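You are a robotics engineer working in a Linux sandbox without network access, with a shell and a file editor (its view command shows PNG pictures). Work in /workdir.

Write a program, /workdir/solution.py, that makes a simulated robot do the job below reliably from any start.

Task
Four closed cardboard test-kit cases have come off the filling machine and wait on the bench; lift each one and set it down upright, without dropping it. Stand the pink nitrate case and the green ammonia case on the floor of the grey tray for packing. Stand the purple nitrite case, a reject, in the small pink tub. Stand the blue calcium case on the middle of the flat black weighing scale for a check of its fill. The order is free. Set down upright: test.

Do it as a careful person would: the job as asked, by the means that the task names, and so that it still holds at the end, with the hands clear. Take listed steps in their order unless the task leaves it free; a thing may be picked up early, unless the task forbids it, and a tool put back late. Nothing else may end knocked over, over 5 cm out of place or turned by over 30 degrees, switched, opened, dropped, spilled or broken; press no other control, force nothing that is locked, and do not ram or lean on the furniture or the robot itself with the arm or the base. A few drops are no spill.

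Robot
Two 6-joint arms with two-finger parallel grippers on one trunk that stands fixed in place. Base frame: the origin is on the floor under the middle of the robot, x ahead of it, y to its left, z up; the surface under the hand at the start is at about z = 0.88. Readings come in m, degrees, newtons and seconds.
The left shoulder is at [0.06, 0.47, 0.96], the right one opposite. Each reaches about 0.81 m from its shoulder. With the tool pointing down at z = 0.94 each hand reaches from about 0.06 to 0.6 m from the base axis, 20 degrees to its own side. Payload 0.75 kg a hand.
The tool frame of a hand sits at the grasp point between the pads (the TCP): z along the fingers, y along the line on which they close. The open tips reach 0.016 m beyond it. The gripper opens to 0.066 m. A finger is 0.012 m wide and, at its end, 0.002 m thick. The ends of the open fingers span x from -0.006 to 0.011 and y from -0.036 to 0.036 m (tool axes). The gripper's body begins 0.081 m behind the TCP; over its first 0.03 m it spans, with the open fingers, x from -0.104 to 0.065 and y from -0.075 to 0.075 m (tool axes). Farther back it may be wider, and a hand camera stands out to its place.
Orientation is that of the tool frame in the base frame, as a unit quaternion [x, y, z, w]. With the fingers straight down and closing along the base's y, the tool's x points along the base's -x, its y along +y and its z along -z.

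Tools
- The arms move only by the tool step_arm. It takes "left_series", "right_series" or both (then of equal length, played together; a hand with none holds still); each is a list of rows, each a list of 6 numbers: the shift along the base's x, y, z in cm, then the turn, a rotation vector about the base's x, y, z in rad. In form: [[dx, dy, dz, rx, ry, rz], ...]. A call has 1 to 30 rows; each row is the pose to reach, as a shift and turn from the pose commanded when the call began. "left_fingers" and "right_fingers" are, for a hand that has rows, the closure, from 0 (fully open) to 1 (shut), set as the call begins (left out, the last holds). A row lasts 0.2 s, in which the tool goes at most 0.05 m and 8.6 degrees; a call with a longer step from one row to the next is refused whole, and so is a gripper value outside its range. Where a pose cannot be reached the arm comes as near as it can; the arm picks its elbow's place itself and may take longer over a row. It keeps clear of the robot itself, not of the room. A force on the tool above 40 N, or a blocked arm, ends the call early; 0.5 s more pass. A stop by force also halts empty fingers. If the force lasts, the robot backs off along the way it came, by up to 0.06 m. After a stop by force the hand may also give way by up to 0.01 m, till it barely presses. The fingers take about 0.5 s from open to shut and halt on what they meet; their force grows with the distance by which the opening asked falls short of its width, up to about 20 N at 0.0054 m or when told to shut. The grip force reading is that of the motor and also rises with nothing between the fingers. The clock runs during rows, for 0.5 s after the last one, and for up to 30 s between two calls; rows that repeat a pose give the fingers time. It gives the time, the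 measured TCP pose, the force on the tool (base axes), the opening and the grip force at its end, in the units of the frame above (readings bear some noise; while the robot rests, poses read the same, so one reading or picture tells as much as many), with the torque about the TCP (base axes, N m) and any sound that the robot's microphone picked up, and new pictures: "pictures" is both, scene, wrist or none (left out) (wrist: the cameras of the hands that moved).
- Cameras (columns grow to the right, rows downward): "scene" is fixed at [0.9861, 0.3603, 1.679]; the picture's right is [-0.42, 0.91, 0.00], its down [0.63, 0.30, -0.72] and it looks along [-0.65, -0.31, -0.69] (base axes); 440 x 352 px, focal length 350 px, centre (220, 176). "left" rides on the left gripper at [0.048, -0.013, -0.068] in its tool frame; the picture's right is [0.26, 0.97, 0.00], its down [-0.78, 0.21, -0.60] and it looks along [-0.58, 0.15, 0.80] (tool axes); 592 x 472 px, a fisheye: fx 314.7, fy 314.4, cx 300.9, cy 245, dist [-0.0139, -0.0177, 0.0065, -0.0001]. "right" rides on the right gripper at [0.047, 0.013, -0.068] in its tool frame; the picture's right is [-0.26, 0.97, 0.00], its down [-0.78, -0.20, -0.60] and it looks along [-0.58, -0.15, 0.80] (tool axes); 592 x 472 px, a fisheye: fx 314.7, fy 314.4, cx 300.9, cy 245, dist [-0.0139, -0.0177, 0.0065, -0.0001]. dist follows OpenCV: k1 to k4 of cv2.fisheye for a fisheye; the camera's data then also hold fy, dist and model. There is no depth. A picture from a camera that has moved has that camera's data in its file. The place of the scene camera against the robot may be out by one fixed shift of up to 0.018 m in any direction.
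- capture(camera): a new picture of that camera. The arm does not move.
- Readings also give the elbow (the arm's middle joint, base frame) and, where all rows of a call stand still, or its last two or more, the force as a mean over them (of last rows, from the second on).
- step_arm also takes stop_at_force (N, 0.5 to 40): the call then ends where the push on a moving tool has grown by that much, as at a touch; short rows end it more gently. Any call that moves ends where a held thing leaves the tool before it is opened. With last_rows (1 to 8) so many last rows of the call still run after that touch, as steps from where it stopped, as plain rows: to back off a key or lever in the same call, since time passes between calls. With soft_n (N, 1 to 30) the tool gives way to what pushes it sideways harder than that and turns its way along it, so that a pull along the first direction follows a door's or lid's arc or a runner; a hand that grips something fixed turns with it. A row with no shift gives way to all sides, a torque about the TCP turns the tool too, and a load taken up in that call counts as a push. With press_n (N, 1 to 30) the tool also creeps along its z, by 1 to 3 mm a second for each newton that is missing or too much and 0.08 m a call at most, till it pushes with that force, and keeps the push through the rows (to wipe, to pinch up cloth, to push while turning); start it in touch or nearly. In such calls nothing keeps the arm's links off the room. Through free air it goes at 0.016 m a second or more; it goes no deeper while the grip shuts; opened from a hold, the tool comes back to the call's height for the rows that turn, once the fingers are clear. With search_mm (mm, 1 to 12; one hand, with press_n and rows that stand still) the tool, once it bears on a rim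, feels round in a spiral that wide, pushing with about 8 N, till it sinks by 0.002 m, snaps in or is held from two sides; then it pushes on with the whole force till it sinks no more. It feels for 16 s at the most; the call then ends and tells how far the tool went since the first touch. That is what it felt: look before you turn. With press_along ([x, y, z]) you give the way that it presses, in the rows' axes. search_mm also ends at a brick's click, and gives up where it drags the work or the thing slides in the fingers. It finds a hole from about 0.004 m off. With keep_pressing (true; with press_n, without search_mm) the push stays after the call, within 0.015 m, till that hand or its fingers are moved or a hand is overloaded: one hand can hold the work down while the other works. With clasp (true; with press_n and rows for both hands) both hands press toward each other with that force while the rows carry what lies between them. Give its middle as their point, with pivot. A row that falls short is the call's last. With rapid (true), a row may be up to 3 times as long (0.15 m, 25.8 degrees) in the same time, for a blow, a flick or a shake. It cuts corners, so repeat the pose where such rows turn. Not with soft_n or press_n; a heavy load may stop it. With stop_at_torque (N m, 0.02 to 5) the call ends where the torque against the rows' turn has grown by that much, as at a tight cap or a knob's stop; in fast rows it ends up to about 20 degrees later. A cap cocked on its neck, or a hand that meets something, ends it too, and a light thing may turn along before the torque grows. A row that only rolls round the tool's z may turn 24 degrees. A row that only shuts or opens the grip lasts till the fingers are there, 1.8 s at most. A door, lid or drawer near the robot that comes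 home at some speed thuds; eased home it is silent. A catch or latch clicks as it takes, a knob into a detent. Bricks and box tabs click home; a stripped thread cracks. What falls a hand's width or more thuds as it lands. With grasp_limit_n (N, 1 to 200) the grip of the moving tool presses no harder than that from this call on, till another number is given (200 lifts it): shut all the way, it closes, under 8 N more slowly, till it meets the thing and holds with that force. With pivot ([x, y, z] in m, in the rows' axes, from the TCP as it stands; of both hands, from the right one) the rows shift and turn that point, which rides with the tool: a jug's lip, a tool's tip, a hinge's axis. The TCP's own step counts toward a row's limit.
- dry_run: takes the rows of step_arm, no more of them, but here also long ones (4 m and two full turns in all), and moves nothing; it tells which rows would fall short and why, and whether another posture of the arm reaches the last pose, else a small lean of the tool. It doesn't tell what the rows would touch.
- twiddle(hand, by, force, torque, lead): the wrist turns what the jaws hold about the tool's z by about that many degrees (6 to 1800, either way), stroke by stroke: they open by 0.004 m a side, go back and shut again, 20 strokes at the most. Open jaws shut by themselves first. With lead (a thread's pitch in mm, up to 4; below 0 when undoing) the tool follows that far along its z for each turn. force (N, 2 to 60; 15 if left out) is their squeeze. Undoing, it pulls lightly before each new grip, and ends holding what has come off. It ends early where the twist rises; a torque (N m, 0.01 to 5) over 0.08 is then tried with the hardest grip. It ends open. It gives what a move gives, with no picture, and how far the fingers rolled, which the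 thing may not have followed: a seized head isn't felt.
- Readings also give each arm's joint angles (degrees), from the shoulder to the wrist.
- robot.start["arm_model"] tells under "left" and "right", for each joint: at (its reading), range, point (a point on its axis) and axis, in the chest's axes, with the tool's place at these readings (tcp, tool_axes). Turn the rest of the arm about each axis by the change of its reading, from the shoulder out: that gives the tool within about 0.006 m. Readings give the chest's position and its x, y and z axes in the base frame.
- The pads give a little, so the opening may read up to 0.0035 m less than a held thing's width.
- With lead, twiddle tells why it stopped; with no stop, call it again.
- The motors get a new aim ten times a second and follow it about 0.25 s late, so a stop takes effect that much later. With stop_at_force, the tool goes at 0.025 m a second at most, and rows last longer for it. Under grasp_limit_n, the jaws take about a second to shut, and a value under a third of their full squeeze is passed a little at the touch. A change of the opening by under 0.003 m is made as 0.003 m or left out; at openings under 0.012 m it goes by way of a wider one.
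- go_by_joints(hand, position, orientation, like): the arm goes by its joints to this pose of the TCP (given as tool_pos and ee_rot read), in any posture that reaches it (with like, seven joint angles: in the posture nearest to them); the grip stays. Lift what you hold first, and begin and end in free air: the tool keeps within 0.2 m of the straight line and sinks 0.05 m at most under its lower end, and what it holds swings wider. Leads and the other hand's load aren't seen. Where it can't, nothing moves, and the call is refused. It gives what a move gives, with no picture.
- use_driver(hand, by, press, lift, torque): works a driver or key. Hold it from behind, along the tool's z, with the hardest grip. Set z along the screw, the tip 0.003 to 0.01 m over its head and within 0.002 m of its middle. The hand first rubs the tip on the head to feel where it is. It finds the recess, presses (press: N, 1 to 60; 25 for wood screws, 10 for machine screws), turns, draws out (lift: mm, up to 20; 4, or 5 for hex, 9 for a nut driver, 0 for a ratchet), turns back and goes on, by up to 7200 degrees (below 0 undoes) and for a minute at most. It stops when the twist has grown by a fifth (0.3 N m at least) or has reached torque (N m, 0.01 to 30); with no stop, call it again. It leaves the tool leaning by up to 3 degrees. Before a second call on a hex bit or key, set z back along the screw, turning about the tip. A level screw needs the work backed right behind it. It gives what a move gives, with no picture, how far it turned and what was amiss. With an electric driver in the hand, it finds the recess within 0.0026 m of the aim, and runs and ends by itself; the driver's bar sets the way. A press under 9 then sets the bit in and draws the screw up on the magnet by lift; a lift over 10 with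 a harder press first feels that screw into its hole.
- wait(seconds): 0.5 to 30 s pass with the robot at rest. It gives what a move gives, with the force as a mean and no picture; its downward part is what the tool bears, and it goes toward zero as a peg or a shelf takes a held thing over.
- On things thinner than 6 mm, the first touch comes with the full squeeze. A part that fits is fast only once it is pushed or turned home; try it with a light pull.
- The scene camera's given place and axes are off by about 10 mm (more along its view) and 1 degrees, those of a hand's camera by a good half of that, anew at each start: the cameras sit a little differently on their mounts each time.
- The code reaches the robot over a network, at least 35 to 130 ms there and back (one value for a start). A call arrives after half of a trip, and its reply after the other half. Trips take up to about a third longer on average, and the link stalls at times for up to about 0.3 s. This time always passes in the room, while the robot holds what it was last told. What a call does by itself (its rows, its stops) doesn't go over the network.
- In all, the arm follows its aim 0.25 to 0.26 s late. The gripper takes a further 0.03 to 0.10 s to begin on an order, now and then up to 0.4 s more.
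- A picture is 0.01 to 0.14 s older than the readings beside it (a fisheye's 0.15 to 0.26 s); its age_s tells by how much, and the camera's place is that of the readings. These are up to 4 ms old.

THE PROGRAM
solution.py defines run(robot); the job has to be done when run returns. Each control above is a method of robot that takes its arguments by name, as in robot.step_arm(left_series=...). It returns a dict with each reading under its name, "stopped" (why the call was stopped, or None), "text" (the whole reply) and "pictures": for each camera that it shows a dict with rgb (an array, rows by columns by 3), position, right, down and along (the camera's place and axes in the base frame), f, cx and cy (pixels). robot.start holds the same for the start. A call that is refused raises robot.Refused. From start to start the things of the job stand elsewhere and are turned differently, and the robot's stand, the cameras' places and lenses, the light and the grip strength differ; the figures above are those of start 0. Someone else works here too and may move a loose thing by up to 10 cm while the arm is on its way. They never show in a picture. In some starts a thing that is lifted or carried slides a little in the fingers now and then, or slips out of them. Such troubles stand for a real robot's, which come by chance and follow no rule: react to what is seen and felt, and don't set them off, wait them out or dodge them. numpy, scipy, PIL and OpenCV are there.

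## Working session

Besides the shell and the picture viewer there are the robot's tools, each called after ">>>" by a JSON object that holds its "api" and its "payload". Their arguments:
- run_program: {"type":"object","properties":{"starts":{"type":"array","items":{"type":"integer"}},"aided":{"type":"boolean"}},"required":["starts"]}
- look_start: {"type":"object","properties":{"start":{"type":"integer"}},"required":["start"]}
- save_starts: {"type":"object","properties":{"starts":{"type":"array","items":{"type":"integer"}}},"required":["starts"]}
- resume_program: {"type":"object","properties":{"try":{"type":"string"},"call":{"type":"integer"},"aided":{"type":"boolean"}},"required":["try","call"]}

Start 0 reads:
clock: 0.0
left_tool_pos: [0.3091, 0.1729, 1.0946]
left_ee_rot: [0.001, 1.0, 0.003, -0.003]
left_wrist_force: [1.1, 0.3, 1.4]
left_ft_torque: [-0.01, 0.04, 0.02]
left_width: 0.066
left_gripper_force: 0.1
left_joint angles: [50.0, 6.5, 0.0, 75.2, 0.1, 98.9, 49.9]
left_elbow: [0.1198, 0.3991, 1.251]
right_tool_pos: [0.2825, -0.0655, 1.0932]
right_ee_rot: [0.0, 1.0, -0.005, -0.003]
right_wrist_force: [1.1, 1.0, 0.4]
right_ft_torque: [-0.01, 0.02, -0.01]
right_width: 0.066
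right_gripper_force: 0.1
right_joint angles: [61.2, 23.9, 0.0, 50.2, 0.0, 106.7, 61.1]
right_elbow: [0.1451, -0.3159, 1.21]
chest position: [-0.0001, -0.0002, 0.9601]
chest axes: [[1.0, 0.0, 0.0], [0.0, 1.0, 0.0], [0.0, 0.0, 1.0]]
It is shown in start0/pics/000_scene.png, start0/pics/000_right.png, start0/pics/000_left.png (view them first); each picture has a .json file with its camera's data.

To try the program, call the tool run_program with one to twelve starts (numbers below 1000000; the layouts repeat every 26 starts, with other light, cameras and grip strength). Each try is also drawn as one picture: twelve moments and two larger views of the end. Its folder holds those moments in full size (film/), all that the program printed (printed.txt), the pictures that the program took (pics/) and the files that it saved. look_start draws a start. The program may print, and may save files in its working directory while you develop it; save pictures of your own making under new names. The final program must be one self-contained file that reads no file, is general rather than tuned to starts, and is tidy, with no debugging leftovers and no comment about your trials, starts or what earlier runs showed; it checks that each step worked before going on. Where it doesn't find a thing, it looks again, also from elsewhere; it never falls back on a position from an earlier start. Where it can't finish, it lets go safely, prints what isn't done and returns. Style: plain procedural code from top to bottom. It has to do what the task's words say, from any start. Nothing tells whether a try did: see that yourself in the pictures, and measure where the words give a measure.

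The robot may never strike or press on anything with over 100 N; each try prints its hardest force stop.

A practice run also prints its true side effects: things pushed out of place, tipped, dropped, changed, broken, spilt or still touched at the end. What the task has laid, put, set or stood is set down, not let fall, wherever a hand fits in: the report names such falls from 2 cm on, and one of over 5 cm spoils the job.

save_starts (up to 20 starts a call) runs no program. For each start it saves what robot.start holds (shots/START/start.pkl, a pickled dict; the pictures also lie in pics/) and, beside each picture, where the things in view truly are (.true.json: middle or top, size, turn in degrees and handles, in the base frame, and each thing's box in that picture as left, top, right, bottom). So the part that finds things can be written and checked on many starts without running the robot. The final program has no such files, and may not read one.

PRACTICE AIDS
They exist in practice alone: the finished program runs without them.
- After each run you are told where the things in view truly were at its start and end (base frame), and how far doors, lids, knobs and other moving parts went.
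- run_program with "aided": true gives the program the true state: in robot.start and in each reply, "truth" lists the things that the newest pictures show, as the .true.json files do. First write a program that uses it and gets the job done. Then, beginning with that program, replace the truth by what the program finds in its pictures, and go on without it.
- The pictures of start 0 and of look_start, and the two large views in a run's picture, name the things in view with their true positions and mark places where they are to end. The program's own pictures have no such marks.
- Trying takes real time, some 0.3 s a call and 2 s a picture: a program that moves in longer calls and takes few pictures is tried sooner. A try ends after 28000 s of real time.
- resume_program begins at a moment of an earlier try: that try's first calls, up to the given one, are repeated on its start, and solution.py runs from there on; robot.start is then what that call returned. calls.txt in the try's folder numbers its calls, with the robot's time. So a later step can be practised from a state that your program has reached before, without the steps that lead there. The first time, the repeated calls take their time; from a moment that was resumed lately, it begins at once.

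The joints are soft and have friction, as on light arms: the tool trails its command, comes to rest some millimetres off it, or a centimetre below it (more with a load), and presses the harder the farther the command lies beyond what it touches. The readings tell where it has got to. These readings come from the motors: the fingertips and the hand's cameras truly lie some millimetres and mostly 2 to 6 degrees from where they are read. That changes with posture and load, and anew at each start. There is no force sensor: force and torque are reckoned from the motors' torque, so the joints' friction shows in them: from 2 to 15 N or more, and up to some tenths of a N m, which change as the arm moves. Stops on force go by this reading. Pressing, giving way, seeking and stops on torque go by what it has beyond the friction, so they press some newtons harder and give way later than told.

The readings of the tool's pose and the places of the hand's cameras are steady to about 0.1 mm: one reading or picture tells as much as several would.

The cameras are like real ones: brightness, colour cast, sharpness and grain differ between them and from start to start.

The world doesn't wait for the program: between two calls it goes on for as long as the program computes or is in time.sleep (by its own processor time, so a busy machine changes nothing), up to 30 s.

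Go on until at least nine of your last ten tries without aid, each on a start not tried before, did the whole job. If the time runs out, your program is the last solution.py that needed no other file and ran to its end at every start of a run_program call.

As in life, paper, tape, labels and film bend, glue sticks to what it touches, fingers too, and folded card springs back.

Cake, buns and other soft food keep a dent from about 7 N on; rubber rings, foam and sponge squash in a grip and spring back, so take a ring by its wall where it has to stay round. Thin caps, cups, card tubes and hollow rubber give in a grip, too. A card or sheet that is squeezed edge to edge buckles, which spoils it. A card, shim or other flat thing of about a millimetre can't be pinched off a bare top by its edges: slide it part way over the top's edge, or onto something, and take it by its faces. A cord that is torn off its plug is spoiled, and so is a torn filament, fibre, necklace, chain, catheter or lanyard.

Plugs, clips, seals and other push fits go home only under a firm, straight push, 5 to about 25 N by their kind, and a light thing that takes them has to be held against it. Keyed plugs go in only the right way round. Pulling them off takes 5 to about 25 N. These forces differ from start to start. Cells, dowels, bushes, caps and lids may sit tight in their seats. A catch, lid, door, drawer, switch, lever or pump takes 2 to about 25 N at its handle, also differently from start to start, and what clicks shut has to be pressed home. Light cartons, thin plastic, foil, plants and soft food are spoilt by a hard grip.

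```bash
cd /workdir; ls -laR . | head -50; for f in start0/pics/*.json; do echo $f; cat $f; echo; done; python3 -V; nproc; free -g
```

```text
.:
total 16
drwxr-xr-x  4 agent agent 4096 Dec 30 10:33 .
drwxr-xr-x 22 root  root  4096 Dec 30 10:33 ..
drwxr-xr-x  2 agent agent 4096 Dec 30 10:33 pics
drwxr-xr-x  3 agent agent 4096 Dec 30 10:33 start0

./pics:
total 8
drwxr-xr-x 2 agent agent 4096 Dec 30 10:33 .
drwxr-xr-x 4 agent agent 4096 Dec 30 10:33 ..

./start0:
total 12
drwxr-xr-x 3 agent agent 4096 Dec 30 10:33 .
drwxr-xr-x 4 agent agent 4096 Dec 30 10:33 ..
drwxr-xr-x 2 agent agent 4096 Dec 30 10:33 pics

./start0/pics:
total 1076
drwxr-xr-x 2 agent agent   4096 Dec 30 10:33 .
drwxr-xr-x 3 agent agent   4096 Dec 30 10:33 ..
-rw-r--r-- 1 agent agent    275 Jan  1  1970 000_left.json
-rw-r--r-- 1 agent agent 400296 Jan  1  1970 000_left.png
-rw-r--r-- 1 agent agent    278 Jan  1  1970 000_right.json
-rw-r--r-- 1 agent agent 384348 Jan  1  1970 000_right.png
-rw-r--r-- 1 agent agent    195 Jan  1  1970 000_scene.json
-rw-r--r-- 1 agent agent 293123 Jan  1  1970 000_scene.png
start0/pics/000_left.json
{"position": [0.2632, 0.1583, 1.1635], "right": [-0.255, 0.9669, 0.0104], "down": [0.7802, 0.1995, 0.5928], "along": [0.5712, 0.1592, -0.8053], "f": 314.7, "cx": 300.9, "cy": 245.0, "fy": 314.4, "dist": [-0.0139, -0.0177, 0.0065, -0.0001], "model": "fisheye", "age_s": 0.247}
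start0/pics/000_right.json
{"position": [0.2354, -0.0526, 1.1612], "right": [0.2548, 0.9669, -0.0114], "down": [0.7794, -0.1983, 0.5944], "along": [0.5724, -0.1603, -0.804], "f": 314.7, "cx": 300.9, "cy": 245.0, "fy": 314.4, "dist": [-0.0139, -0.0177, 0.0065, -0.0001], "model": "fisheye", "age_s": 0.224}
start0/pics/000_scene.json
{"position": [0.9861, 0.3603, 1.679], "right": [-0.4248, 0.9053, 0.0], "down": [0.6292, 0.2952, -0.719], "along": [-0.6509, -0.3054, -0.695], "f": 350.0, "cx": 220.0, "cy": 176.0, "age_s": 0.045}
Python 3.13.15
2
               total        used        free      shared  buff/cache   available
Mem:               3           0           3           0           0           3
Swap:              0           0           0
```

View /workdir/start0/pics/000_scene.png

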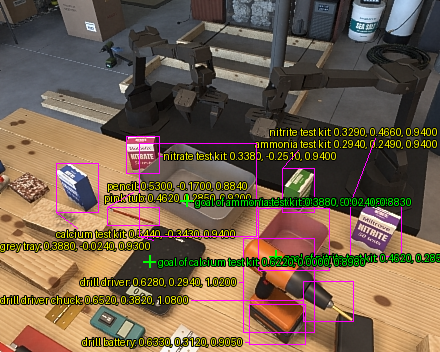

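View /workdir/start0/pics/000_left.png

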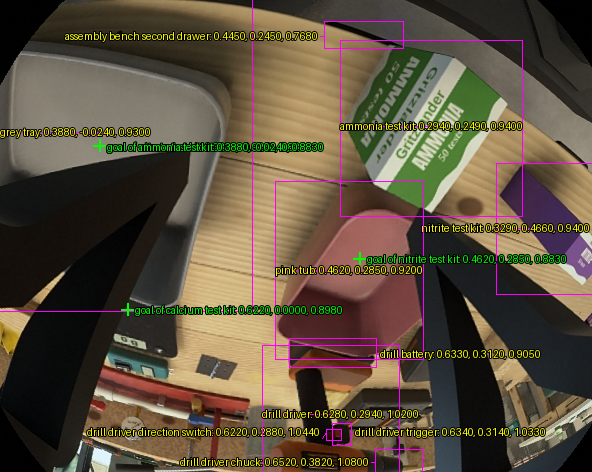

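View /workdir/start0/pics/000_right.png

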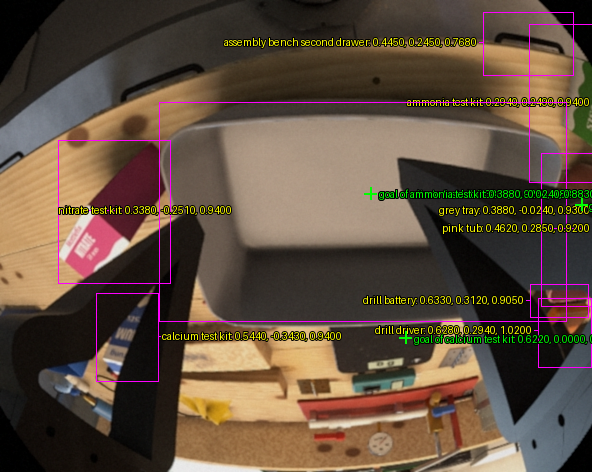

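>>> {"api": "save_starts", "payload": {"starts": [0,1,2,3,4,5,6,7,8,9,10,11,12,13,14,15,16,17,18,19]}}

```text
shots/0: start.pkl, pics/000_scene.true.json, pics/000_right.true.json, pics/000_left.true.json
shots/1: start.pkl, pics/000_scene.true.json, pics/000_right.true.json, pics/000_left.true.json
shots/2: start.pkl, pics/000_scene.true.json, pics/000_right.true.json, pics/000_left.true.json
shots/3: start.pkl, pics/000_scene.true.json, pics/000_right.true.json, pics/000_left.true.json
shots/4: start.pkl, pics/000_scene.true.json, pics/000_right.true.json, pics/000_left.true.json
shots/5: start.pkl, pics/000_scene.true.json, pics/000_right.true.json, pics/000_left.true.json
shots/6: start.pkl, pics/000_scene.true.json, pics/000_right.true.json, pics/000_left.true.json
shots/7: start.pkl, pics/000_scene.true.json, pics/000_right.true.json, pics/000_left.true.json
shots/8: start.pkl, pics/000_scene.true.json, pics/000_right.true.json, pics/000_left.true.json
shots/9: start.pkl, pics/000_scene.true.json, pics/000_right.true.json, pics/000_left.true.json
shots/10: start.pkl, pics/000_scene.true.json, pics/000_right.true.json, pics/000_left.true.json
shots/11: start.pkl, pics/000_scene.true.json, pics/000_right.true.json, pics/000_left.true.json
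shots/12: start.pkl, pics/000_scene.true.json, pics/000_right.true.json, pics/000_left.true.json
shots/13: start.pkl, pics/000_scene.true.json, pics/000_right.true.json, pics/000_left.true.json
shots/14: start.pkl, pics/000_scene.true.json, pics/000_right.true.json, pics/000_left.true.json
shots/15: start.pkl, pics/000_scene.true.json, pics/000_right.true.json, pics/000_left.true.json
shots/16: start.pkl, pics/000_scene.true.json, pics/000_right.true.json, pics/000_left.true.json
shots/17: start.pkl, pics/000_scene.true.json, pics/000_right.true.json, pics/000_left.true.json
shots/18: start.pkl, pics/000_scene.true.json, pics/000_right.true.json, pics/000_left.true.json
shots/19: start.pkl, pics/000_scene.true.json, pics/000_right.true.json, pics/000_left.true.json
```

>>> {"api": "save_starts", "payload": {"starts": [20,21,22,23,24,25,26,27,28,29,30,31,32,33,34,35,36,37,38,39]}}

```text
shots/20: start.pkl, pics/000_scene.true.json, pics/000_right.true.json, pics/000_left.true.json
shots/21: start.pkl, pics/000_scene.true.json, pics/000_right.true.json, pics/000_left.true.json
shots/22: start.pkl, pics/000_scene.true.json, pics/000_right.true.json, pics/000_left.true.json
shots/23: start.pkl, pics/000_scene.true.json, pics/000_right.true.json, pics/000_left.true.json
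shots/24: start.pkl, pics/000_scene.true.json, pics/000_right.true.json, pics/000_left.true.json
shots/25: start.pkl, pics/000_scene.true.json, pics/000_right.true.json, pics/000_left.true.json
shots/26: start.pkl, pics/000_scene.true.json, pics/000_right.true.json, pics/000_left.true.json
shots/27: start.pkl, pics/000_scene.true.json, pics/000_right.true.json, pics/000_left.true.json
shots/28: start.pkl, pics/000_scene.true.json, pics/000_right.true.json, pics/000_left.true.json
shots/29: start.pkl, pics/000_scene.true.json, pics/000_right.true.json, pics/000_left.true.json
shots/30: start.pkl, pics/000_scene.true.json, pics/000_right.true.json, pics/000_left.true.json
shots/31: start.pkl, pics/000_scene.true.json, pics/000_right.true.json, pics/000_left.true.json
shots/32: start.pkl, pics/000_scene.true.json, pics/000_right.true.json, pics/000_left.true.json
shots/33: start.pkl, pics/000_scene.true.json, pics/000_right.true.json, pics/000_left.true.json
shots/34: start.pkl, pics/000_scene.true.json, pics/000_right.true.json, pics/000_left.true.json
shots/35: start.pkl, pics/000_scene.true.json, pics/000_right.true.json, pics/000_left.true.json
shots/36: start.pkl, pics/000_scene.true.json, pics/000_right.true.json, pics/000_left.true.json
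shots/37: start.pkl, pics/000_scene.true.json, pics/000_right.true.json, pics/000_left.true.json
shots/38: start.pkl, pics/000_scene.true.json, pics/000_right.true.json, pics/000_left.true.json
shots/39: start.pkl, pics/000_scene.true.json, pics/000_right.true.json, pics/000_left.true.json
```

```bash
cd /workdir; ls shots/0 shots/0/pics; cat shots/0/pics/000_scene.true.json; echo; python3 -c "
import pickle
d=pickle.load(open('shots/0/start.pkl','rb'))
for k,v in d.items():
    if k=='pictures':
        for c,p in v.items(): print(c,{a:(b if a!='rgb' else b.shape) for a,b in p.items()})
    else: print(k,':',v)
"
```

```text
shots/0:
pics
start.pkl

shots/0/pics:
000_left.json
000_left.png
000_left.true.json
000_right.json
000_right.png
000_right.true.json
000_scene.json
000_scene.png
000_scene.true.json
{"time_s": 0.0, "things": [{"name": "nitrate test kit", "centre": [0.338, -0.251, 0.94], "size": [0.085, 0.045, 0.12], "yaw": 117.0, "tilt": 0, "foot_top_z": [0.88, 1.0], "box": [126, 136, 159, 173]}, {"name": "grey tray", "top": [0.388, -0.024, 0.883], "size": [0.24, 0.14], "yaw": -98.0}, {"name": "ammonia test kit", "centre": [0.294, 0.249, 0.94], "size": [0.085, 0.045, 0.12], "yaw": 170.0, "tilt": 0, "foot_top_z": [0.88, 1.0], "box": [282, 168, 314, 212]}, {"name": "nitrite test kit", "centre": [0.329, 0.466, 0.94], "size": [0.085, 0.045, 0.12], "yaw": 81.0, "tilt": 0, "foot_top_z": [0.88, 1.0], "box": [350, 203, 401, 256]}, {"name": "pink tub", "top": [0.462, 0.285, 0.883], "size": [0.12, 0.08], "yaw": -11.0}, {"name": "calcium test kit", "centre": [0.544, -0.343, 0.94], "size": [0.085, 0.045, 0.12], "yaw": -102.0, "tilt": 0, "foot_top_z": [0.88, 1.0], "box": [56, 163, 98, 212]}, {"name": "bench scale pan", "top": [0.622, 0.0, 0.898], "size": [0.146, 0.14], "yaw":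 90.0}, {"name": "grey tray", "centre": [0.388, -0.024, 0.93], "size": [0.3, 0.2, 0.1], "yaw": -98.0, "tilt": 0, "foot_top_z": [0.88, 0.98], "box": [139, 143, 256, 236]}, {"name": "pink tub", "centre": [0.462, 0.285, 0.92], "size": [0.18, 0.14, 0.08], "yaw": -11.0, "tilt": 0, "foot_top_z": [0.88, 0.96], "box": [258, 208, 329, 270]}, {"name": "drill driver direction switch", "centre": [0.622, 0.288, 1.044], "moves": "slides", "axis": [0.97, -0.26, 0.0], "now": -0.005, "shut_open": [-0.005, 0.005]}, {"name": "pencil", "centre": [0.53, -0.17, 0.884], "size": [0.172, 0.008, 0.008], "yaw": 95.0, "tilt": 0, "foot_top_z": [0.88, 0.888], "box": [107, 207, 159, 225]}, {"name": "drill driver", "centre": [0.628, 0.294, 1.02], "size": [0.066, 0.137, 0.18], "yaw": -15.0, "tilt": 180, "foot_top_z": [0.93, 1.11], "box": [243, 238, 314, 332]}, {"name": "drill driver trigger", "centre": [0.634, 0.314, 1.033], "handles": [[0.637, 0.325, 1.033]], "moves": "slides", "axis": [-0.26, -0.97, 0.0], "now": -0.0, "shut_open": [0.0, 0.008]}, {"name": "assembly bench second drawer", "centre": [0.445, 0.245, 0.768], "handles": [[0.242, 0.245, 0.783]], "moves": "slides", "axis": [-1.0, 0.0, 0.0], "now": 0.0, "shut_open": [0.0, 0.34]}, {"name": "drill battery", "centre": [0.633, 0.312, 0.905], "size": [0.072, 0.108, 0.05], "yaw": -15.0, "tilt": 180, "foot_top_z": [0.88, 0.93], "box": [249, 304, 305, 344]}, {"name": "drill driver chuck", "centre": [0.652, 0.382, 1.08], "moves": "turns", "axis": [0.26, 0.97, 0.0], "pivot": [0.647, 0.362, 1.08], "now": 0.0, "shut_open": [0.0, 360.0], "box": [303, 281, 353, 321]}]}
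stopped : None
text : clock: 0.0
left_tool_pos: [0.3091, 0.1729, 1.0946]
left_ee_rot: [0.001, 1.0, 0.003, -0.003]
left_wrist_force: [1.1, 0.3, 1.4]
left_ft_torque: [-0.01, 0.04, 0.02]
left_width: 0.066
left_gripper_force: 0.1
left_joint angles: [50.0, 6.5, 0.0, 75.2, 0.1, 98.9, 49.9]
left_elbow: [0.1198, 0.3991, 1.251]
right_tool_pos: [0.2825, -0.0655, 1.0932]
right_ee_rot: [0.0, 1.0, -0.005, -0.003]
right_wrist_force: [1.1, 1.0, 0.4]
right_ft_torque: [-0.01, 0.02, -0.01]
right_width: 0.066
right_gripper_force: 0.1
right_joint angles: [61.2, 23.9, 0.0, 50.2, 0.0, 106.7, 61.1]
right_elbow: [0.1451, -0.3159, 1.21]
chest position: [-0.0001, -0.0002, 0.9601]
chest axes: [[1.0, 0.0, 0.0], [0.0, 1.0, 0.0], [0.0, 0.0, 1.0]]
clock : 0.0
left_tool_pos : [0.3091, 0.1729, 1.0946]
left_ee_rot : [0.001, 1.0, 0.003, -0.003]
left_wrist_force : [1.1, 0.3, 1.4]
left_ft_torque : [-0.01, 0.04, 0.02]
left_width : 0.066
left_gripper_force : 0.1
left_joint angles : [50.0, 6.5, 0.0, 75.2, 0.1, 98.9, 49.9]
left_elbow : [0.1198, 0.3991, 1.251]
right_tool_pos : [0.2825, -0.0655, 1.0932]
right_ee_rot : [0.0, 1.0, -0.005, -0.003]
right_wrist_force : [1.1, 1.0, 0.4]
right_ft_torque : [-0.01, 0.02, -0.01]
right_width : 0.066
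right_gripper_force : 0.1
right_joint angles : [61.2, 23.9, 0.0, 50.2, 0.0, 106.7, 61.1]
right_elbow : [0.1451, -0.3159, 1.21]
chest position : [-0.0001, -0.0002, 0.9601]
chest axes : [[1.0, 0.0, 0.0], [0.0, 1.0, 0.0], [0.0, 0.0, 1.0]]
scene {'position': array([0.9861, 0.3603, 1.679 ]), 'right': array([-0.4248,  0.9053,  0.    ]), 'down': array([ 0.6292,  0.2952, -0.719 ]), 'along': array([-0.6509, -0.3054, -0.695 ]), 'f': 350.0, 'cx': 220.0, 'cy': 176.0, 'age_s': 0.045, 'rgb': (352, 440, 3)}
right {'position': array([ 0.2354, -0.0526,  1.1612]), 'right': array([ 0.2548,  0.9669, -0.0114]), 'down': array([ 0.7794, -0.1983,  0.5944]), 'along': array([ 0.5724, -0.1603, -0.804 ]), 'f': 314.7, 'cx': 300.9, 'cy': 245.0, 'fy': 314.4, 'dist': array([-0.0139, -0.0177,  0.0065, -0.0001]), 'model': 'fisheye', 'age_s': 0.224, 'rgb': (472, 592, 3)}
left {'position': array([0.2632, 0.1583, 1.1635]), 'right': array([-0.255 ,  0.9669,  0.0104]), 'down': array([0.7802, 0.1995, 0.5928]), 'along': array([ 0.5712,  0.1592, -0.8053]), 'f': 314.7, 'cx': 300.9, 'cy': 245.0, 'fy': 314.4, 'dist': array([-0.0139, -0.0177,  0.0065, -0.0001]), 'model': 'fisheye', 'age_s': 0.247, 'rgb': (472, 592, 3)}
arm_model : {'left': {'at': [49.99, 6.51, 0.0, 75.22, 0.06, 98.89, 49.89], 'range': [[-175.0, 175.0], [-104.0, 70.0], [0.0, 0.0], [2.0, 178.0], [-175.0, 175.0], [-105.0, 126.0], [-175.0, 175.0]], 'point': [[0.06, 0.47, -0.048], [0.06, 0.47, 0.0], [0.06, 0.47, 0.0], [0.1199, 0.3986, 0.2913], [0.2472, 0.247, 0.3201], [0.3108, 0.1712, 0.3344], [0.31, 0.172, 0.2297]], 'axis': [[0.0, 0.0, -1.0], [0.766, 0.6429, 0.0], [0.0, 0.0, 0.0], [0.766, 0.6429, 0.0], [-0.6362, 0.758, -0.1438], [0.7661, 0.6428, -0.001], [0.0078, -0.0077, 0.9999]], 'slides': [False, False, False, False, False, False, False], 'tcp': [0.3093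, 0.1728, 0.1347], 'tool_axes': [[-1.0, 0.0011, 0.007], [0.0011, 1.0, 0.0077], [-0.007, 0.0077, -0.9999]]}, 'right': {'at': [61.2, 23.86, 0.0, 50.16, 0.0, 106.72, 61.11], 'range': [[-175.0, 175.0], [-104.0, 70.0], [0.0, 0.0], [2.0, 178.0], [-175.0, 175.0], [-105.0, 126.0], [-175.0, 175.0]], 'point': [[0.06, -0.47, -0.0481], [0.06, -0.47, 0.0], [0.06, -0.47, 0.0], [0.1447, -0.316, 0.2503], [0.2373, -0.1475, 0.3053], [0.2836, -0.0632, 0.3329], [0.283, -0.0644, 0.2281]], 'axis': [[0.0, 0.0, 1.0], [-0.8763, 0.4817, 0.0], [0.0, 0.0, 0.0], [-0.8763, 0.4817, 0.0], [0.4631, 0.8424, 0.2753], [-0.8763, 0.4817, 0.0001], [-0.0063, -0.0113, -0.9999]], 'slides': [False, False, False, False, False, False, False], 'tcp': [0.2824, -0.0655, 0.1332], 'tool_axes': [[-1.0, -0.0008, 0.0055], [-0.0009, 0.9999, -0.0113], [-0.0055, -0.0113, -0.9999]]}}
```

```bash
cd /workdir; cat > summ.py <<'E'
import json,pickle,sys
for s in range(0,40):
    t=json.load(open(f'shots/{s}/pics/000_scene.true.json'))['things']
    d=pickle.load(open(f'shots/{s}/start.pkl','rb'))
    out=[]
    oth=[]
    for o in t:
        n=o['name']
        if 'test kit' in n: out.append(f"{n[:7]}({o['centre'][0]:.2f},{o['centre'][1]:+.2f},{o['yaw']:.0f})")
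        elif n in('grey tray','pink tub') and 'centre' in o: out.append(f"{n[5:]}({o['centre'][0]:.2f},{o['centre'][1]:+.2f},{o['yaw']:.0f})")
        elif n=='bench scale pan': out.append(f"scale({o['top'][0]:.2f},{o['top'][1]:+.2f},{o['top'][2]:.3f},{o['yaw']:.0f})")
        elif 'size' in o and 'centre' in o: oth.append(f"{n}({o['centre'][0]:.2f},{o['centre'][1]:+.2f},top{o['foot_top_z'][1]:.2f})")
    print(s,' '.join(sorted(out)))
    print('     ',' '.join(oth), 'cam',d['scene']['position'],d['scene']['f'], d['left_tool_pos'],d['right_tool_pos'])
E
python3 summ.py
```

```text
0 ammonia(0.29,+0.25,170) calcium(0.54,-0.34,-102) nitrate(0.34,-0.25,117) nitrite(0.33,+0.47,81) scale(0.62,+0.00,0.898,90) tray(0.39,-0.02,-98) tub(0.46,+0.28,-11)Traceback (most recent call last):
  File "/workdir/summ.py", line 14, in <module>
    print('     ',' '.join(oth), 'cam',d['scene']['position'],d['scene']['f'], d['left_tool_pos'],d['right_tool_pos'])
                                       ~^^^^^^^^^
KeyError: 'scene'
```

```bash
cd /workdir; sed -i "s/d\['scene'\]/d['pictures']['scene']/g" summ.py; python3 summ.py
```

```text
0 ammonia(0.29,+0.25,170) calcium(0.54,-0.34,-102) nitrate(0.34,-0.25,117) nitrite(0.33,+0.47,81) scale(0.62,+0.00,0.898,90) tray(0.39,-0.02,-98) tub(0.46,+0.28,-11)
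      pencil(0.53,-0.17,top0.89) drill driver(0.63,+0.29,top1.11) drill battery(0.63,+0.31,top0.93) cam [0.9861 0.3603 1.679 ] 350.0 [0.3091, 0.1729, 1.0946] [0.2825, -0.0655, 1.0932]
1 ammonia(0.28,+0.22,-48) calcium(0.47,-0.29,-137) nitrate(0.37,-0.27,91) nitrite(0.30,+0.40,-68) scale(0.62,+0.00,0.898,90) tray(0.40,+0.00,90) tub(0.48,+0.26,180)
      pencil(0.53,-0.17,top0.89) drill driver(0.63,+0.29,top1.11) drill battery(0.63,+0.31,top0.93) cam [ 0.8457 -0.2665  1.7266] 370.6 [0.3069, 0.1766, 1.0952] [0.2706, -0.1044, 1.0942]
2 ammonia(0.28,+0.26,100) calcium(0.46,-0.37,151) nitrate(0.36,-0.26,173) nitrite(0.27,+0.41,88) scale(0.62,+0.00,0.898,90) tray(0.34,-0.01,90) tub(0.45,+0.26,-10)
      pencil(0.53,-0.17,top0.89) drill driver(0.63,+0.29,top1.11) bench scale(0.64,+0.00,top0.90) cam [0.6089 0.5497 1.7754] 423.1 [0.263, 0.1226, 1.0939] [0.281, -0.0695, 1.0931]
3 ammonia(0.29,+0.15,147) calcium(0.51,-0.38,5) nitrate(0.39,-0.31,75) nitrite(0.37,+0.37,-131) scale(0.62,-0.05,0.898,90) tray(0.38,-0.07,97) tub(0.49,+0.20,-86)
      pencil(0.53,-0.22,top0.89) drill driver(0.63,+0.24,top1.11) bench scale(0.64,-0.05,top0.90) cam [ 1.0274 -0.3685  2.0798] 483.6 [0.2686, 0.1097, 1.094] [0.2732, -0.0976, 1.0945]
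4 ammonia(0.28,+0.30,-69) calcium(0.49,-0.17,-48) nitrate(0.29,-0.30,11) nitrite(0.38,+0.47,144) scale(0.62,+0.05,0.898,90) tray(0.36,+0.05,-1) tub(0.44,+0.30,178)
      pencil(0.53,-0.12,top0.89) drill driver(0.63,+0.34,top1.11) drill battery(0.63,+0.36,top0.93) cam [ 1.66   -0.0525  2.1945] 483.6 [0.2984, 0.1911, 1.0943] [0.2839, -0.0604, 1.0927]
5 ammonia(0.30,+0.21,-49) calcium(0.48,-0.31,130) nitrate(0.29,-0.34,16) nitrite(0.35,+0.33,-37) scale(0.62,-0.05,0.898,90) tray(0.38,-0.05,81) tub(0.45,+0.20,-180)
      pencil(0.53,-0.22,top0.89) drill driver(0.63,+0.24,top1.11) bench scale(0.64,-0.05,top0.90) cam [ 0.9309 -0.2938  1.6975] 408.0 [0.272, 0.1014, 1.0934] [0.2745, -0.0917, 1.0938]
6 ammonia(0.31,+0.17,106) calcium(0.43,-0.35,-161) nitrate(0.31,-0.31,9) nitrite(0.28,+0.40,178) tray(0.41,-0.08,-89) tub(0.47,+0.19,172)
      pencil(0.53,-0.22,top0.89) drill driver(0.63,+0.24,top1.11) bench scale(0.64,-0.05,top0.90) drill battery(0.63,+0.26,top0.93) cam [0.639  0.7438 1.582 ] 462.8 [0.2608, 0.1278, 1.0945] [0.2696, -0.1066, 1.0946]
7 ammonia(0.30,+0.18,36) calcium(0.45,-0.39,-159) nitrate(0.31,-0.29,120) nitrite(0.36,+0.36,-15) scale(0.62,-0.05,0.898,90) tray(0.33,-0.08,93) tub(0.45,+0.20,-180)
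      pencil(0.53,-0.22,top0.89) drill driver(0.63,+0.24,top1.11) bench scale(0.64,-0.05,top0.90) cam [ 0.7227 -0.7291  1.484 ] 414.3 [0.2687, 0.1105, 1.094] [0.2598, -0.1294, 1.0945]
8 ammonia(0.35,+0.17,90) calcium(0.53,-0.41,-64) nitrate(0.40,-0.36,-35) nitrite(0.43,+0.34,177) scale(0.67,-0.05,0.898,90) tray(0.42,-0.08,88) tub(0.50,+0.20,-180)
      pencil(0.58,-0.22,top0.89) drill driver(0.68,+0.24,top1.11) cam [ 1.1021 -0.062   1.6892] 383.5 [0.2659, 0.1169, 1.0941] [0.2705, -0.1045, 1.094]
9 ammonia(0.30,+0.27,106) calcium(0.45,-0.24,-163) nitrate(0.32,-0.29,-45) nitrite(0.30,+0.38,129) scale(0.62,+0.00,0.898,90) tray(0.39,-0.01,88) tub(0.46,+0.26,-92)
      pencil(0.53,-0.17,top0.89) drill driver(0.63,+0.29,top1.11) drill battery(0.63,+0.31,top0.93) cam [0.9288 0.4071 1.6851] 456.5 [0.3028, 0.1842, 1.0947] [0.2769, -0.0874, 1.0939]
10 ammonia(0.31,+0.24,90) calcium(0.44,-0.20,-170) nitrate(0.32,-0.33,-34) nitrite(0.30,+0.43,-16) scale(0.62,+0.00,0.898,90) tray(0.40,+0.00,90) tub(0.44,+0.27,91)
      pencil(0.53,-0.17,top0.89) drill driver(0.63,+0.29,top1.11) cam [0.7641 0.5371 1.7515] 453.7 [0.2972, 0.1938, 1.0943] [0.2831, -0.0639, 1.0933]
11 ammonia(0.29,+0.19,-176) calcium(0.51,-0.32,87) nitrate(0.36,-0.34,-172) nitrite(0.28,+0.36,102) scale(0.62,+0.00,0.898,90) tray(0.40,+0.00,90) tub(0.44,+0.29,178)
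      pencil(0.53,-0.17,top0.89) drill driver(0.63,+0.29,top1.11) bench scale(0.64,+0.00,top0.90) cam [0.9063 0.3143 1.7063] 401.9 [0.2649, 0.1183, 1.0945] [0.2668, -0.1123, 1.0943]
12 ammonia(0.29,+0.24,49) calcium(0.51,-0.37,109) nitrate(0.30,-0.24,-97) nitrite(0.33,+0.46,60) scale(0.62,+0.00,0.898,90) tray(0.40,+0.00,90) tub(0.47,+0.32,-2)
      pencil(0.53,-0.17,top0.89) drill driver(0.63,+0.29,top1.11) drill battery(0.63,+0.31,top0.93) cam [0.7019 0.8461 1.9869] 483.6 [0.3077, 0.1752, 1.0942] [0.279, -0.079, 1.0935]
13 ammonia(0.27,+0.29,91) calcium(0.44,-0.22,-125) nitrate(0.37,-0.33,48) nitrite(0.30,+0.41,-146) scale(0.62,+0.00,0.898,90) tray(0.40,+0.00,90) tub(0.47,+0.27,-6)
      pencil(0.53,-0.17,top0.89) drill driver(0.63,+0.29,top1.11) drill battery(0.63,+0.31,top0.93) cam [0.8515 0.2657 1.7951] 399.6 [0.3028, 0.185, 1.0943] [0.2794, -0.0774, 1.0936]
14 ammonia(0.30,+0.23,-18) calcium(0.45,-0.23,161) nitrate(0.42,-0.32,-84) nitrite(0.39,+0.38,17) scale(0.62,+0.00,0.898,90) tray(0.36,-0.02,179) tub(0.46,+0.21,-172)
      pencil(0.53,-0.17,top0.89) drill driver(0.63,+0.29,top1.11) cam [ 0.6184 -0.5036  1.7081] 355.3 [0.2955, 0.1963, 1.1293] [0.2763, -0.0883, 1.0934]
15 ammonia(0.33,+0.13,111) calcium(0.39,-0.38,-74) nitrate(0.28,-0.36,93) nitrite(0.38,+0.36,-137) scale(0.62,-0.10,0.898,90) tray(0.37,-0.12,88) tub(0.46,+0.16,88)
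      pencil(0.53,-0.27,top0.89) drill driver(0.63,+0.19,top1.11) drill battery(0.63,+0.21,top0.93) cam [1.1635 0.3364 1.9447] 483.6 [0.2746, 0.0952, 1.0939] [0.2638, -0.1211, 1.0945]
16 ammonia(0.29,+0.27,103) calcium(0.46,-0.34,-97) nitrate(0.34,-0.33,86) nitrite(0.31,+0.40,164) scale(0.62,+0.00,0.898,90) tray(0.40,+0.00,90) tub(0.45,+0.23,-178)
      pencil(0.53,-0.17,top0.89) drill driver(0.63,+0.29,top1.11) bench scale(0.64,+0.00,top0.90) cam [ 1.1858 -0.2918  1.9655] 483.6 [0.2606, 0.1283, 1.0945] [0.2777, -0.0851, 1.1144]
17 ammonia(0.35,+0.18,-64) calcium(0.51,-0.30,-19) nitrate(0.37,-0.40,-55) nitrite(0.35,+0.42,165) scale(0.67,-0.05,0.898,90) tray(0.44,-0.09,-86) tub(0.52,+0.25,-104)
      pencil(0.58,-0.22,top0.89) drill driver(0.68,+0.24,top1.11) cam [0.8541 0.7253 1.5113] 374.1 [0.2768, 0.0888, 1.0943] [0.2742, -0.094, 1.0939]
18 ammonia(0.30,+0.21,133) calcium(0.46,-0.34,15) nitrate(0.32,-0.30,-131) nitrite(0.32,+0.41,98) scale(0.62,+0.00,0.898,90) tray(0.36,-0.00,-89) tub(0.46,+0.28,-175)
      pencil(0.53,-0.17,top0.89) drill driver(0.63,+0.29,top1.11) bench scale(0.64,+0.00,top0.90) cam [0.533  0.7195 1.6324] 381.0 [0.2667, 0.1142, 1.0937] [0.2674, -0.114, 1.0945]
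19 ammonia(0.29,+0.28,-23) calcium(0.52,-0.31,113) nitrate(0.36,-0.27,-141) nitrite(0.29,+0.42,16) scale(0.62,+0.00,0.898,90) tray(0.40,+0.00,90) tub(0.46,+0.26,-179)
      pencil(0.53,-0.17,top0.89) drill driver(0.63,+0.29,top1.11) bench scale(0.64,+0.00,top0.90) cam [ 1.5928 -0.0172  2.1641] 483.6 [0.2593, 0.132, 1.1351] [0.2765, -0.0894, 1.1141]
20 ammonia(0.28,+0.21,124) calcium(0.42,-0.38,5) nitrate(0.43,-0.26,-96) nitrite(0.39,+0.40,95) scale(0.62,-0.05,0.898,90) tray(0.40,-0.05,90) tub(0.47,+0.20,0)
      hose barb(0.57,-0.79,top0.93) plastic pipe coupling(0.58,-0.84,top0.93) sanding block(0.58,-0.58,top0.91) spare ball valve(0.62,-0.67,top0.92) hose barb(0.61,-0.79,top0.93) plastic pipe coupling(0.63,-0.84,top0.93) cam [0.5149 0.5097 1.8477] 300.8 [0.2681, 0.1107, 1.0937] [0.3337, -0.7118, 1.0819]
21 ammonia(0.29,+0.29,-28) calcium(0.49,-0.30,164) nitrate(0.36,-0.26,99) nitrite(0.29,+0.38,170) scale(0.62,+0.05,0.898,90) tray(0.38,+0.03,85) tub(0.42,+0.34,-95)
      drill driver(0.63,+0.34,top1.11) pencil(0.53,-0.12,top0.89) drill battery(0.63,+0.36,top0.93) cam [ 0.9021 -0.0894  1.739 ] 360.7 [0.3328, 0.2542, 1.0943] [0.2876, -0.0379, 1.0925]
22 ammonia(0.30,+0.22,90) calcium(0.45,-0.31,5) nitrate(0.41,-0.23,6) nitrite(0.30,+0.34,90) scale(0.62,+0.00,0.898,90) tray(0.40,+0.00,90) tub(0.44,+0.29,63)
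      pencil(0.53,-0.17,top0.89) drill driver(0.63,+0.29,top1.11) drill battery(0.63,+0.31,top0.93) cam [0.9659 0.1197 1.6813] 421.5 [0.2966, 0.193, 1.0947] [0.2827, -0.0653, 1.0933]
23 ammonia(0.30,+0.18,126) calcium(0.41,-0.36,95) nitrate(0.30,-0.27,-172) nitrite(0.34,+0.37,-118) scale(0.62,-0.05,0.898,90) tray(0.40,-0.05,90) tub(0.47,+0.21,-172)
      pencil(0.53,-0.22,top0.89) drill driver(0.63,+0.24,top1.11) bench scale(0.64,-0.05,top0.90) cam [ 1.2217 -0.1293  1.9486] 483.6 [0.2693, 0.1093, 1.0942] [0.2749, -0.091, 1.0936]
24 ammonia(0.30,+0.18,150) calcium(0.46,-0.30,94) nitrate(0.37,-0.27,-177) nitrite(0.38,+0.45,166) scale(0.62,+0.00,0.898,90) tray(0.37,-0.07,-95) tub(0.46,+0.26,-2)
      pencil(0.53,-0.17,top0.89) drill driver(0.63,+0.29,top1.11) bench scale(0.64,+0.00,top0.90) cam [0.8222 0.5051 1.7182] 405.8 [0.2647, 0.1184, 1.0941] [0.2773, -0.085, 1.0938]
25 ammonia(0.31,+0.23,89) calcium(0.51,-0.35,-165) nitrate(0.33,-0.36,-150) nitrite(0.29,+0.43,-52) scale(0.62,+0.00,0.898,90) tray(0.37,-0.01,105) tub(0.46,+0.34,3)
      pencil(0.53,-0.17,top0.89) drill driver(0.63,+0.29,top1.11) cam [ 1.5965 -0.2458  2.1888] 483.6 [0.2974, 0.1926, 1.1303] [0.2791, -0.0777, 1.0935]
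26 ammonia(0.29,+0.25,170) calcium(0.54,-0.34,-102) nitrate(0.34,-0.25,117) nitrite(0.33,+0.47,81) scale(0.62,+0.00,0.898,90) tray(0.39,-0.02,-98) tub(0.46,+0.28,-11)
      pencil(0.53,-0.17,top0.89) drill driver(0.63,+0.29,top1.11) bench scale(0.64,+0.00,top0.90) cam [1.0505 1.0612 2.2098] 483.6 [0.261, 0.1269, 1.0948] [0.2737, -0.0956, 1.0937]
27 ammonia(0.28,+0.22,-48) calcium(0.47,-0.29,-137) nitrate(0.37,-0.27,91) nitrite(0.30,+0.40,-68) scale(0.62,+0.00,0.898,90) tray(0.40,+0.00,90) tub(0.48,+0.26,180)
      pencil(0.53,-0.17,top0.89) drill driver(0.63,+0.29,top1.11) cam [ 0.9279 -0.1042  1.7219] 406.8 [0.308, 0.1754, 1.1353] [0.279, -0.0782, 1.0934]
28 ammonia(0.28,+0.26,100) calcium(0.46,-0.37,151) nitrate(0.36,-0.26,173) nitrite(0.27,+0.41,88) scale(0.62,+0.00,0.898,90) tray(0.34,-0.01,90) tub(0.45,+0.26,-10)
      pencil(0.53,-0.17,top0.89) drill driver(0.63,+0.29,top1.11) cam [0.6845 0.5699 1.7281] 464.0 [0.3041, 0.1817, 1.1423] [0.2783, -0.0808, 1.0934]
29 ammonia(0.29,+0.15,147) calcium(0.51,-0.38,5) nitrate(0.39,-0.31,75) nitrite(0.37,+0.37,-131) scale(0.62,-0.05,0.898,90) tray(0.38,-0.07,97) tub(0.49,+0.20,-86)
      pencil(0.53,-0.22,top0.89) drill driver(0.63,+0.24,top1.11) bench scale(0.64,-0.05,top0.90) cam [0.3872 0.5494 1.7786] 333.0 [0.2598, 0.1297, 1.1157] [0.2629, -0.1238, 1.0948]
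30 ammonia(0.28,+0.30,-69) calcium(0.49,-0.17,-48) nitrate(0.29,-0.30,11) nitrite(0.38,+0.47,144) scale(0.62,+0.05,0.898,90) tray(0.36,+0.05,-1) tub(0.44,+0.30,178)
      drill driver(0.63,+0.34,top1.11) drill battery(0.63,+0.36,top0.93) pencil(0.53,-0.12,top0.89) cam [1.0162 0.6484 2.0632] 483.6 [0.3798, 0.2842, 1.0944] [0.2807, -0.0723, 1.093]
31 ammonia(0.30,+0.21,-49) calcium(0.48,-0.31,130) nitrate(0.29,-0.34,16) nitrite(0.35,+0.33,-37) scale(0.62,-0.05,0.898,90) tray(0.38,-0.05,81) tub(0.45,+0.20,-180)
      pencil(0.53,-0.22,top0.89) drill driver(0.63,+0.24,top1.11) bench scale(0.64,-0.05,top0.90) cam [0.4566 0.7861 1.4915] 446.9 [0.2636, 0.1216, 1.1299] [0.2685, -0.11, 1.094]
32 ammonia(0.31,+0.17,106) calcium(0.43,-0.35,-161) nitrate(0.31,-0.31,9) nitrite(0.28,+0.40,178) scale(0.62,-0.05,0.898,90) tray(0.41,-0.08,-89) tub(0.47,+0.19,172)
      pencil(0.53,-0.22,top0.89) drill driver(0.63,+0.24,top1.11) bench scale(0.64,-0.05,top0.90) cam [0.4238 0.8217 1.5359] 391.7 [0.2721, 0.1003, 1.1171] [0.3151, -0.1617, 1.0946]
33 ammonia(0.30,+0.18,36) calcium(0.45,-0.39,-159) nitrate(0.31,-0.29,120) nitrite(0.36,+0.36,-15) scale(0.62,-0.05,0.898,90) tray(0.33,-0.08,93) tub(0.45,+0.20,-180)
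      pencil(0.53,-0.22,top0.89) drill driver(0.63,+0.24,top1.11) bench scale(0.64,-0.05,top0.90) cam [0.5346 0.6985 1.5736] 425.2 [0.2768, 0.0877, 1.0938] [0.3124, -0.1673, 1.0948]
34 ammonia(0.35,+0.17,90) calcium(0.53,-0.41,-64) nitrate(0.40,-0.36,-35) nitrite(0.43,+0.34,177) scale(0.67,-0.05,0.898,90) tray(0.42,-0.08,88) tub(0.50,+0.20,-180)
      pencil(0.58,-0.22,top0.89) drill driver(0.68,+0.24,top1.11) cam [ 1.0215 -0.0976  1.7623] 390.3 [0.2737, 0.0976, 1.1302] [0.3029, -0.1843, 1.1435]
35 ammonia(0.30,+0.27,106) calcium(0.45,-0.24,-163) nitrate(0.32,-0.29,-45) nitrite(0.30,+0.38,129) scale(0.62,+0.00,0.898,90) tray(0.39,-0.01,88) tub(0.46,+0.26,-92)
      pencil(0.53,-0.17,top0.89) drill driver(0.63,+0.29,top1.11) drill battery(0.63,+0.31,top0.93) cam [0.5641 0.7463 1.611 ] 426.4 [0.2989, 0.1915, 1.0947] [0.2836, -0.0625, 1.0934]
36 ammonia(0.31,+0.24,90) calcium(0.44,-0.20,-170) nitrate(0.32,-0.33,-34) nitrite(0.30,+0.43,-16) scale(0.62,+0.00,0.898,90) tray(0.40,+0.00,90) tub(0.44,+0.27,91)
      pencil(0.53,-0.17,top0.89) drill driver(0.63,+0.29,top1.11) drill battery(0.63,+0.31,top0.93) cam [0.9074 0.3427 1.7673] 433.7 [0.3047, 0.1819, 1.0939] [0.2795, -0.0796, 1.0938]
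37 ammonia(0.29,+0.19,-176) calcium(0.51,-0.32,87) nitrate(0.36,-0.34,-172) nitrite(0.28,+0.36,102) scale(0.62,+0.00,0.898,90) tray(0.40,+0.00,90) tub(0.44,+0.29,178)
      pencil(0.53,-0.17,top0.89) drill driver(0.63,+0.29,top1.11) bench scale(0.64,+0.00,top0.90) cam [1.5856 0.2427 2.1364] 483.6 [0.2703, 0.1057, 1.1195] [0.271, -0.1032, 1.0938]
38 ammonia(0.29,+0.24,49) calcium(0.51,-0.37,109) nitrate(0.30,-0.24,-97) nitrite(0.33,+0.46,60) scale(0.62,+0.00,0.898,90) tray(0.40,+0.00,90) tub(0.47,+0.32,-2)
      pencil(0.53,-0.17,top0.89) drill driver(0.63,+0.29,top1.11) cam [0.4353 0.582  1.8028] 317.9 [0.2843, 0.2121, 1.138] [0.2764, -0.0872, 1.0942]
39 ammonia(0.27,+0.29,91) calcium(0.44,-0.22,-125) nitrate(0.37,-0.33,48) nitrite(0.30,+0.41,-146) scale(0.62,+0.00,0.898,90) tray(0.40,+0.00,90) tub(0.47,+0.27,-6)
      pencil(0.53,-0.17,top0.89) drill driver(0.63,+0.29,top1.11) cam [0.6527 0.5239 1.7721] 421.7 [0.301, 0.1883, 1.0947] [0.2784, -0.0822, 1.0936]
```

```bash
cd /workdir; mkdir -p tmp; cat > sheet.py <<'E'
import pickle,sys,numpy as np,cv2
cam=sys.argv[1]; ss=[int(a) for a in sys.argv[3:]]; sc=float(sys.argv[2])
ims=[]
for s in ss:
    d=pickle.load(open(f'shots/{s}/start.pkl','rb'))
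    im=d['pictures'][cam]['rgb'][:,:,::-1].copy()
    im=cv2.resize(im,None,fx=sc,fy=sc,interpolation=cv2.INTER_CUBIC)
    cv2.putText(im,str(s),(5,20),0,0.7,(0,255,255),2)
    ims.append(im)
n=3 if len(ims)>4 else 2
while len(ims)%n: ims.append(ims[0]*0)
cv2.imwrite('tmp/sheet.png',np.vstack([np.hstack(ims[i:i+n]) for i in range(0,len(ims),n)]))
E
python3 sheet.py scene 1.4 0 1 2 3 4 5 6 7 8; cp tmp/sheet.png tmp/s1.png; python3 sheet.py scene 1.4 12 14 17 19 20 25 26 29 31;
```

```text
(no output)
```

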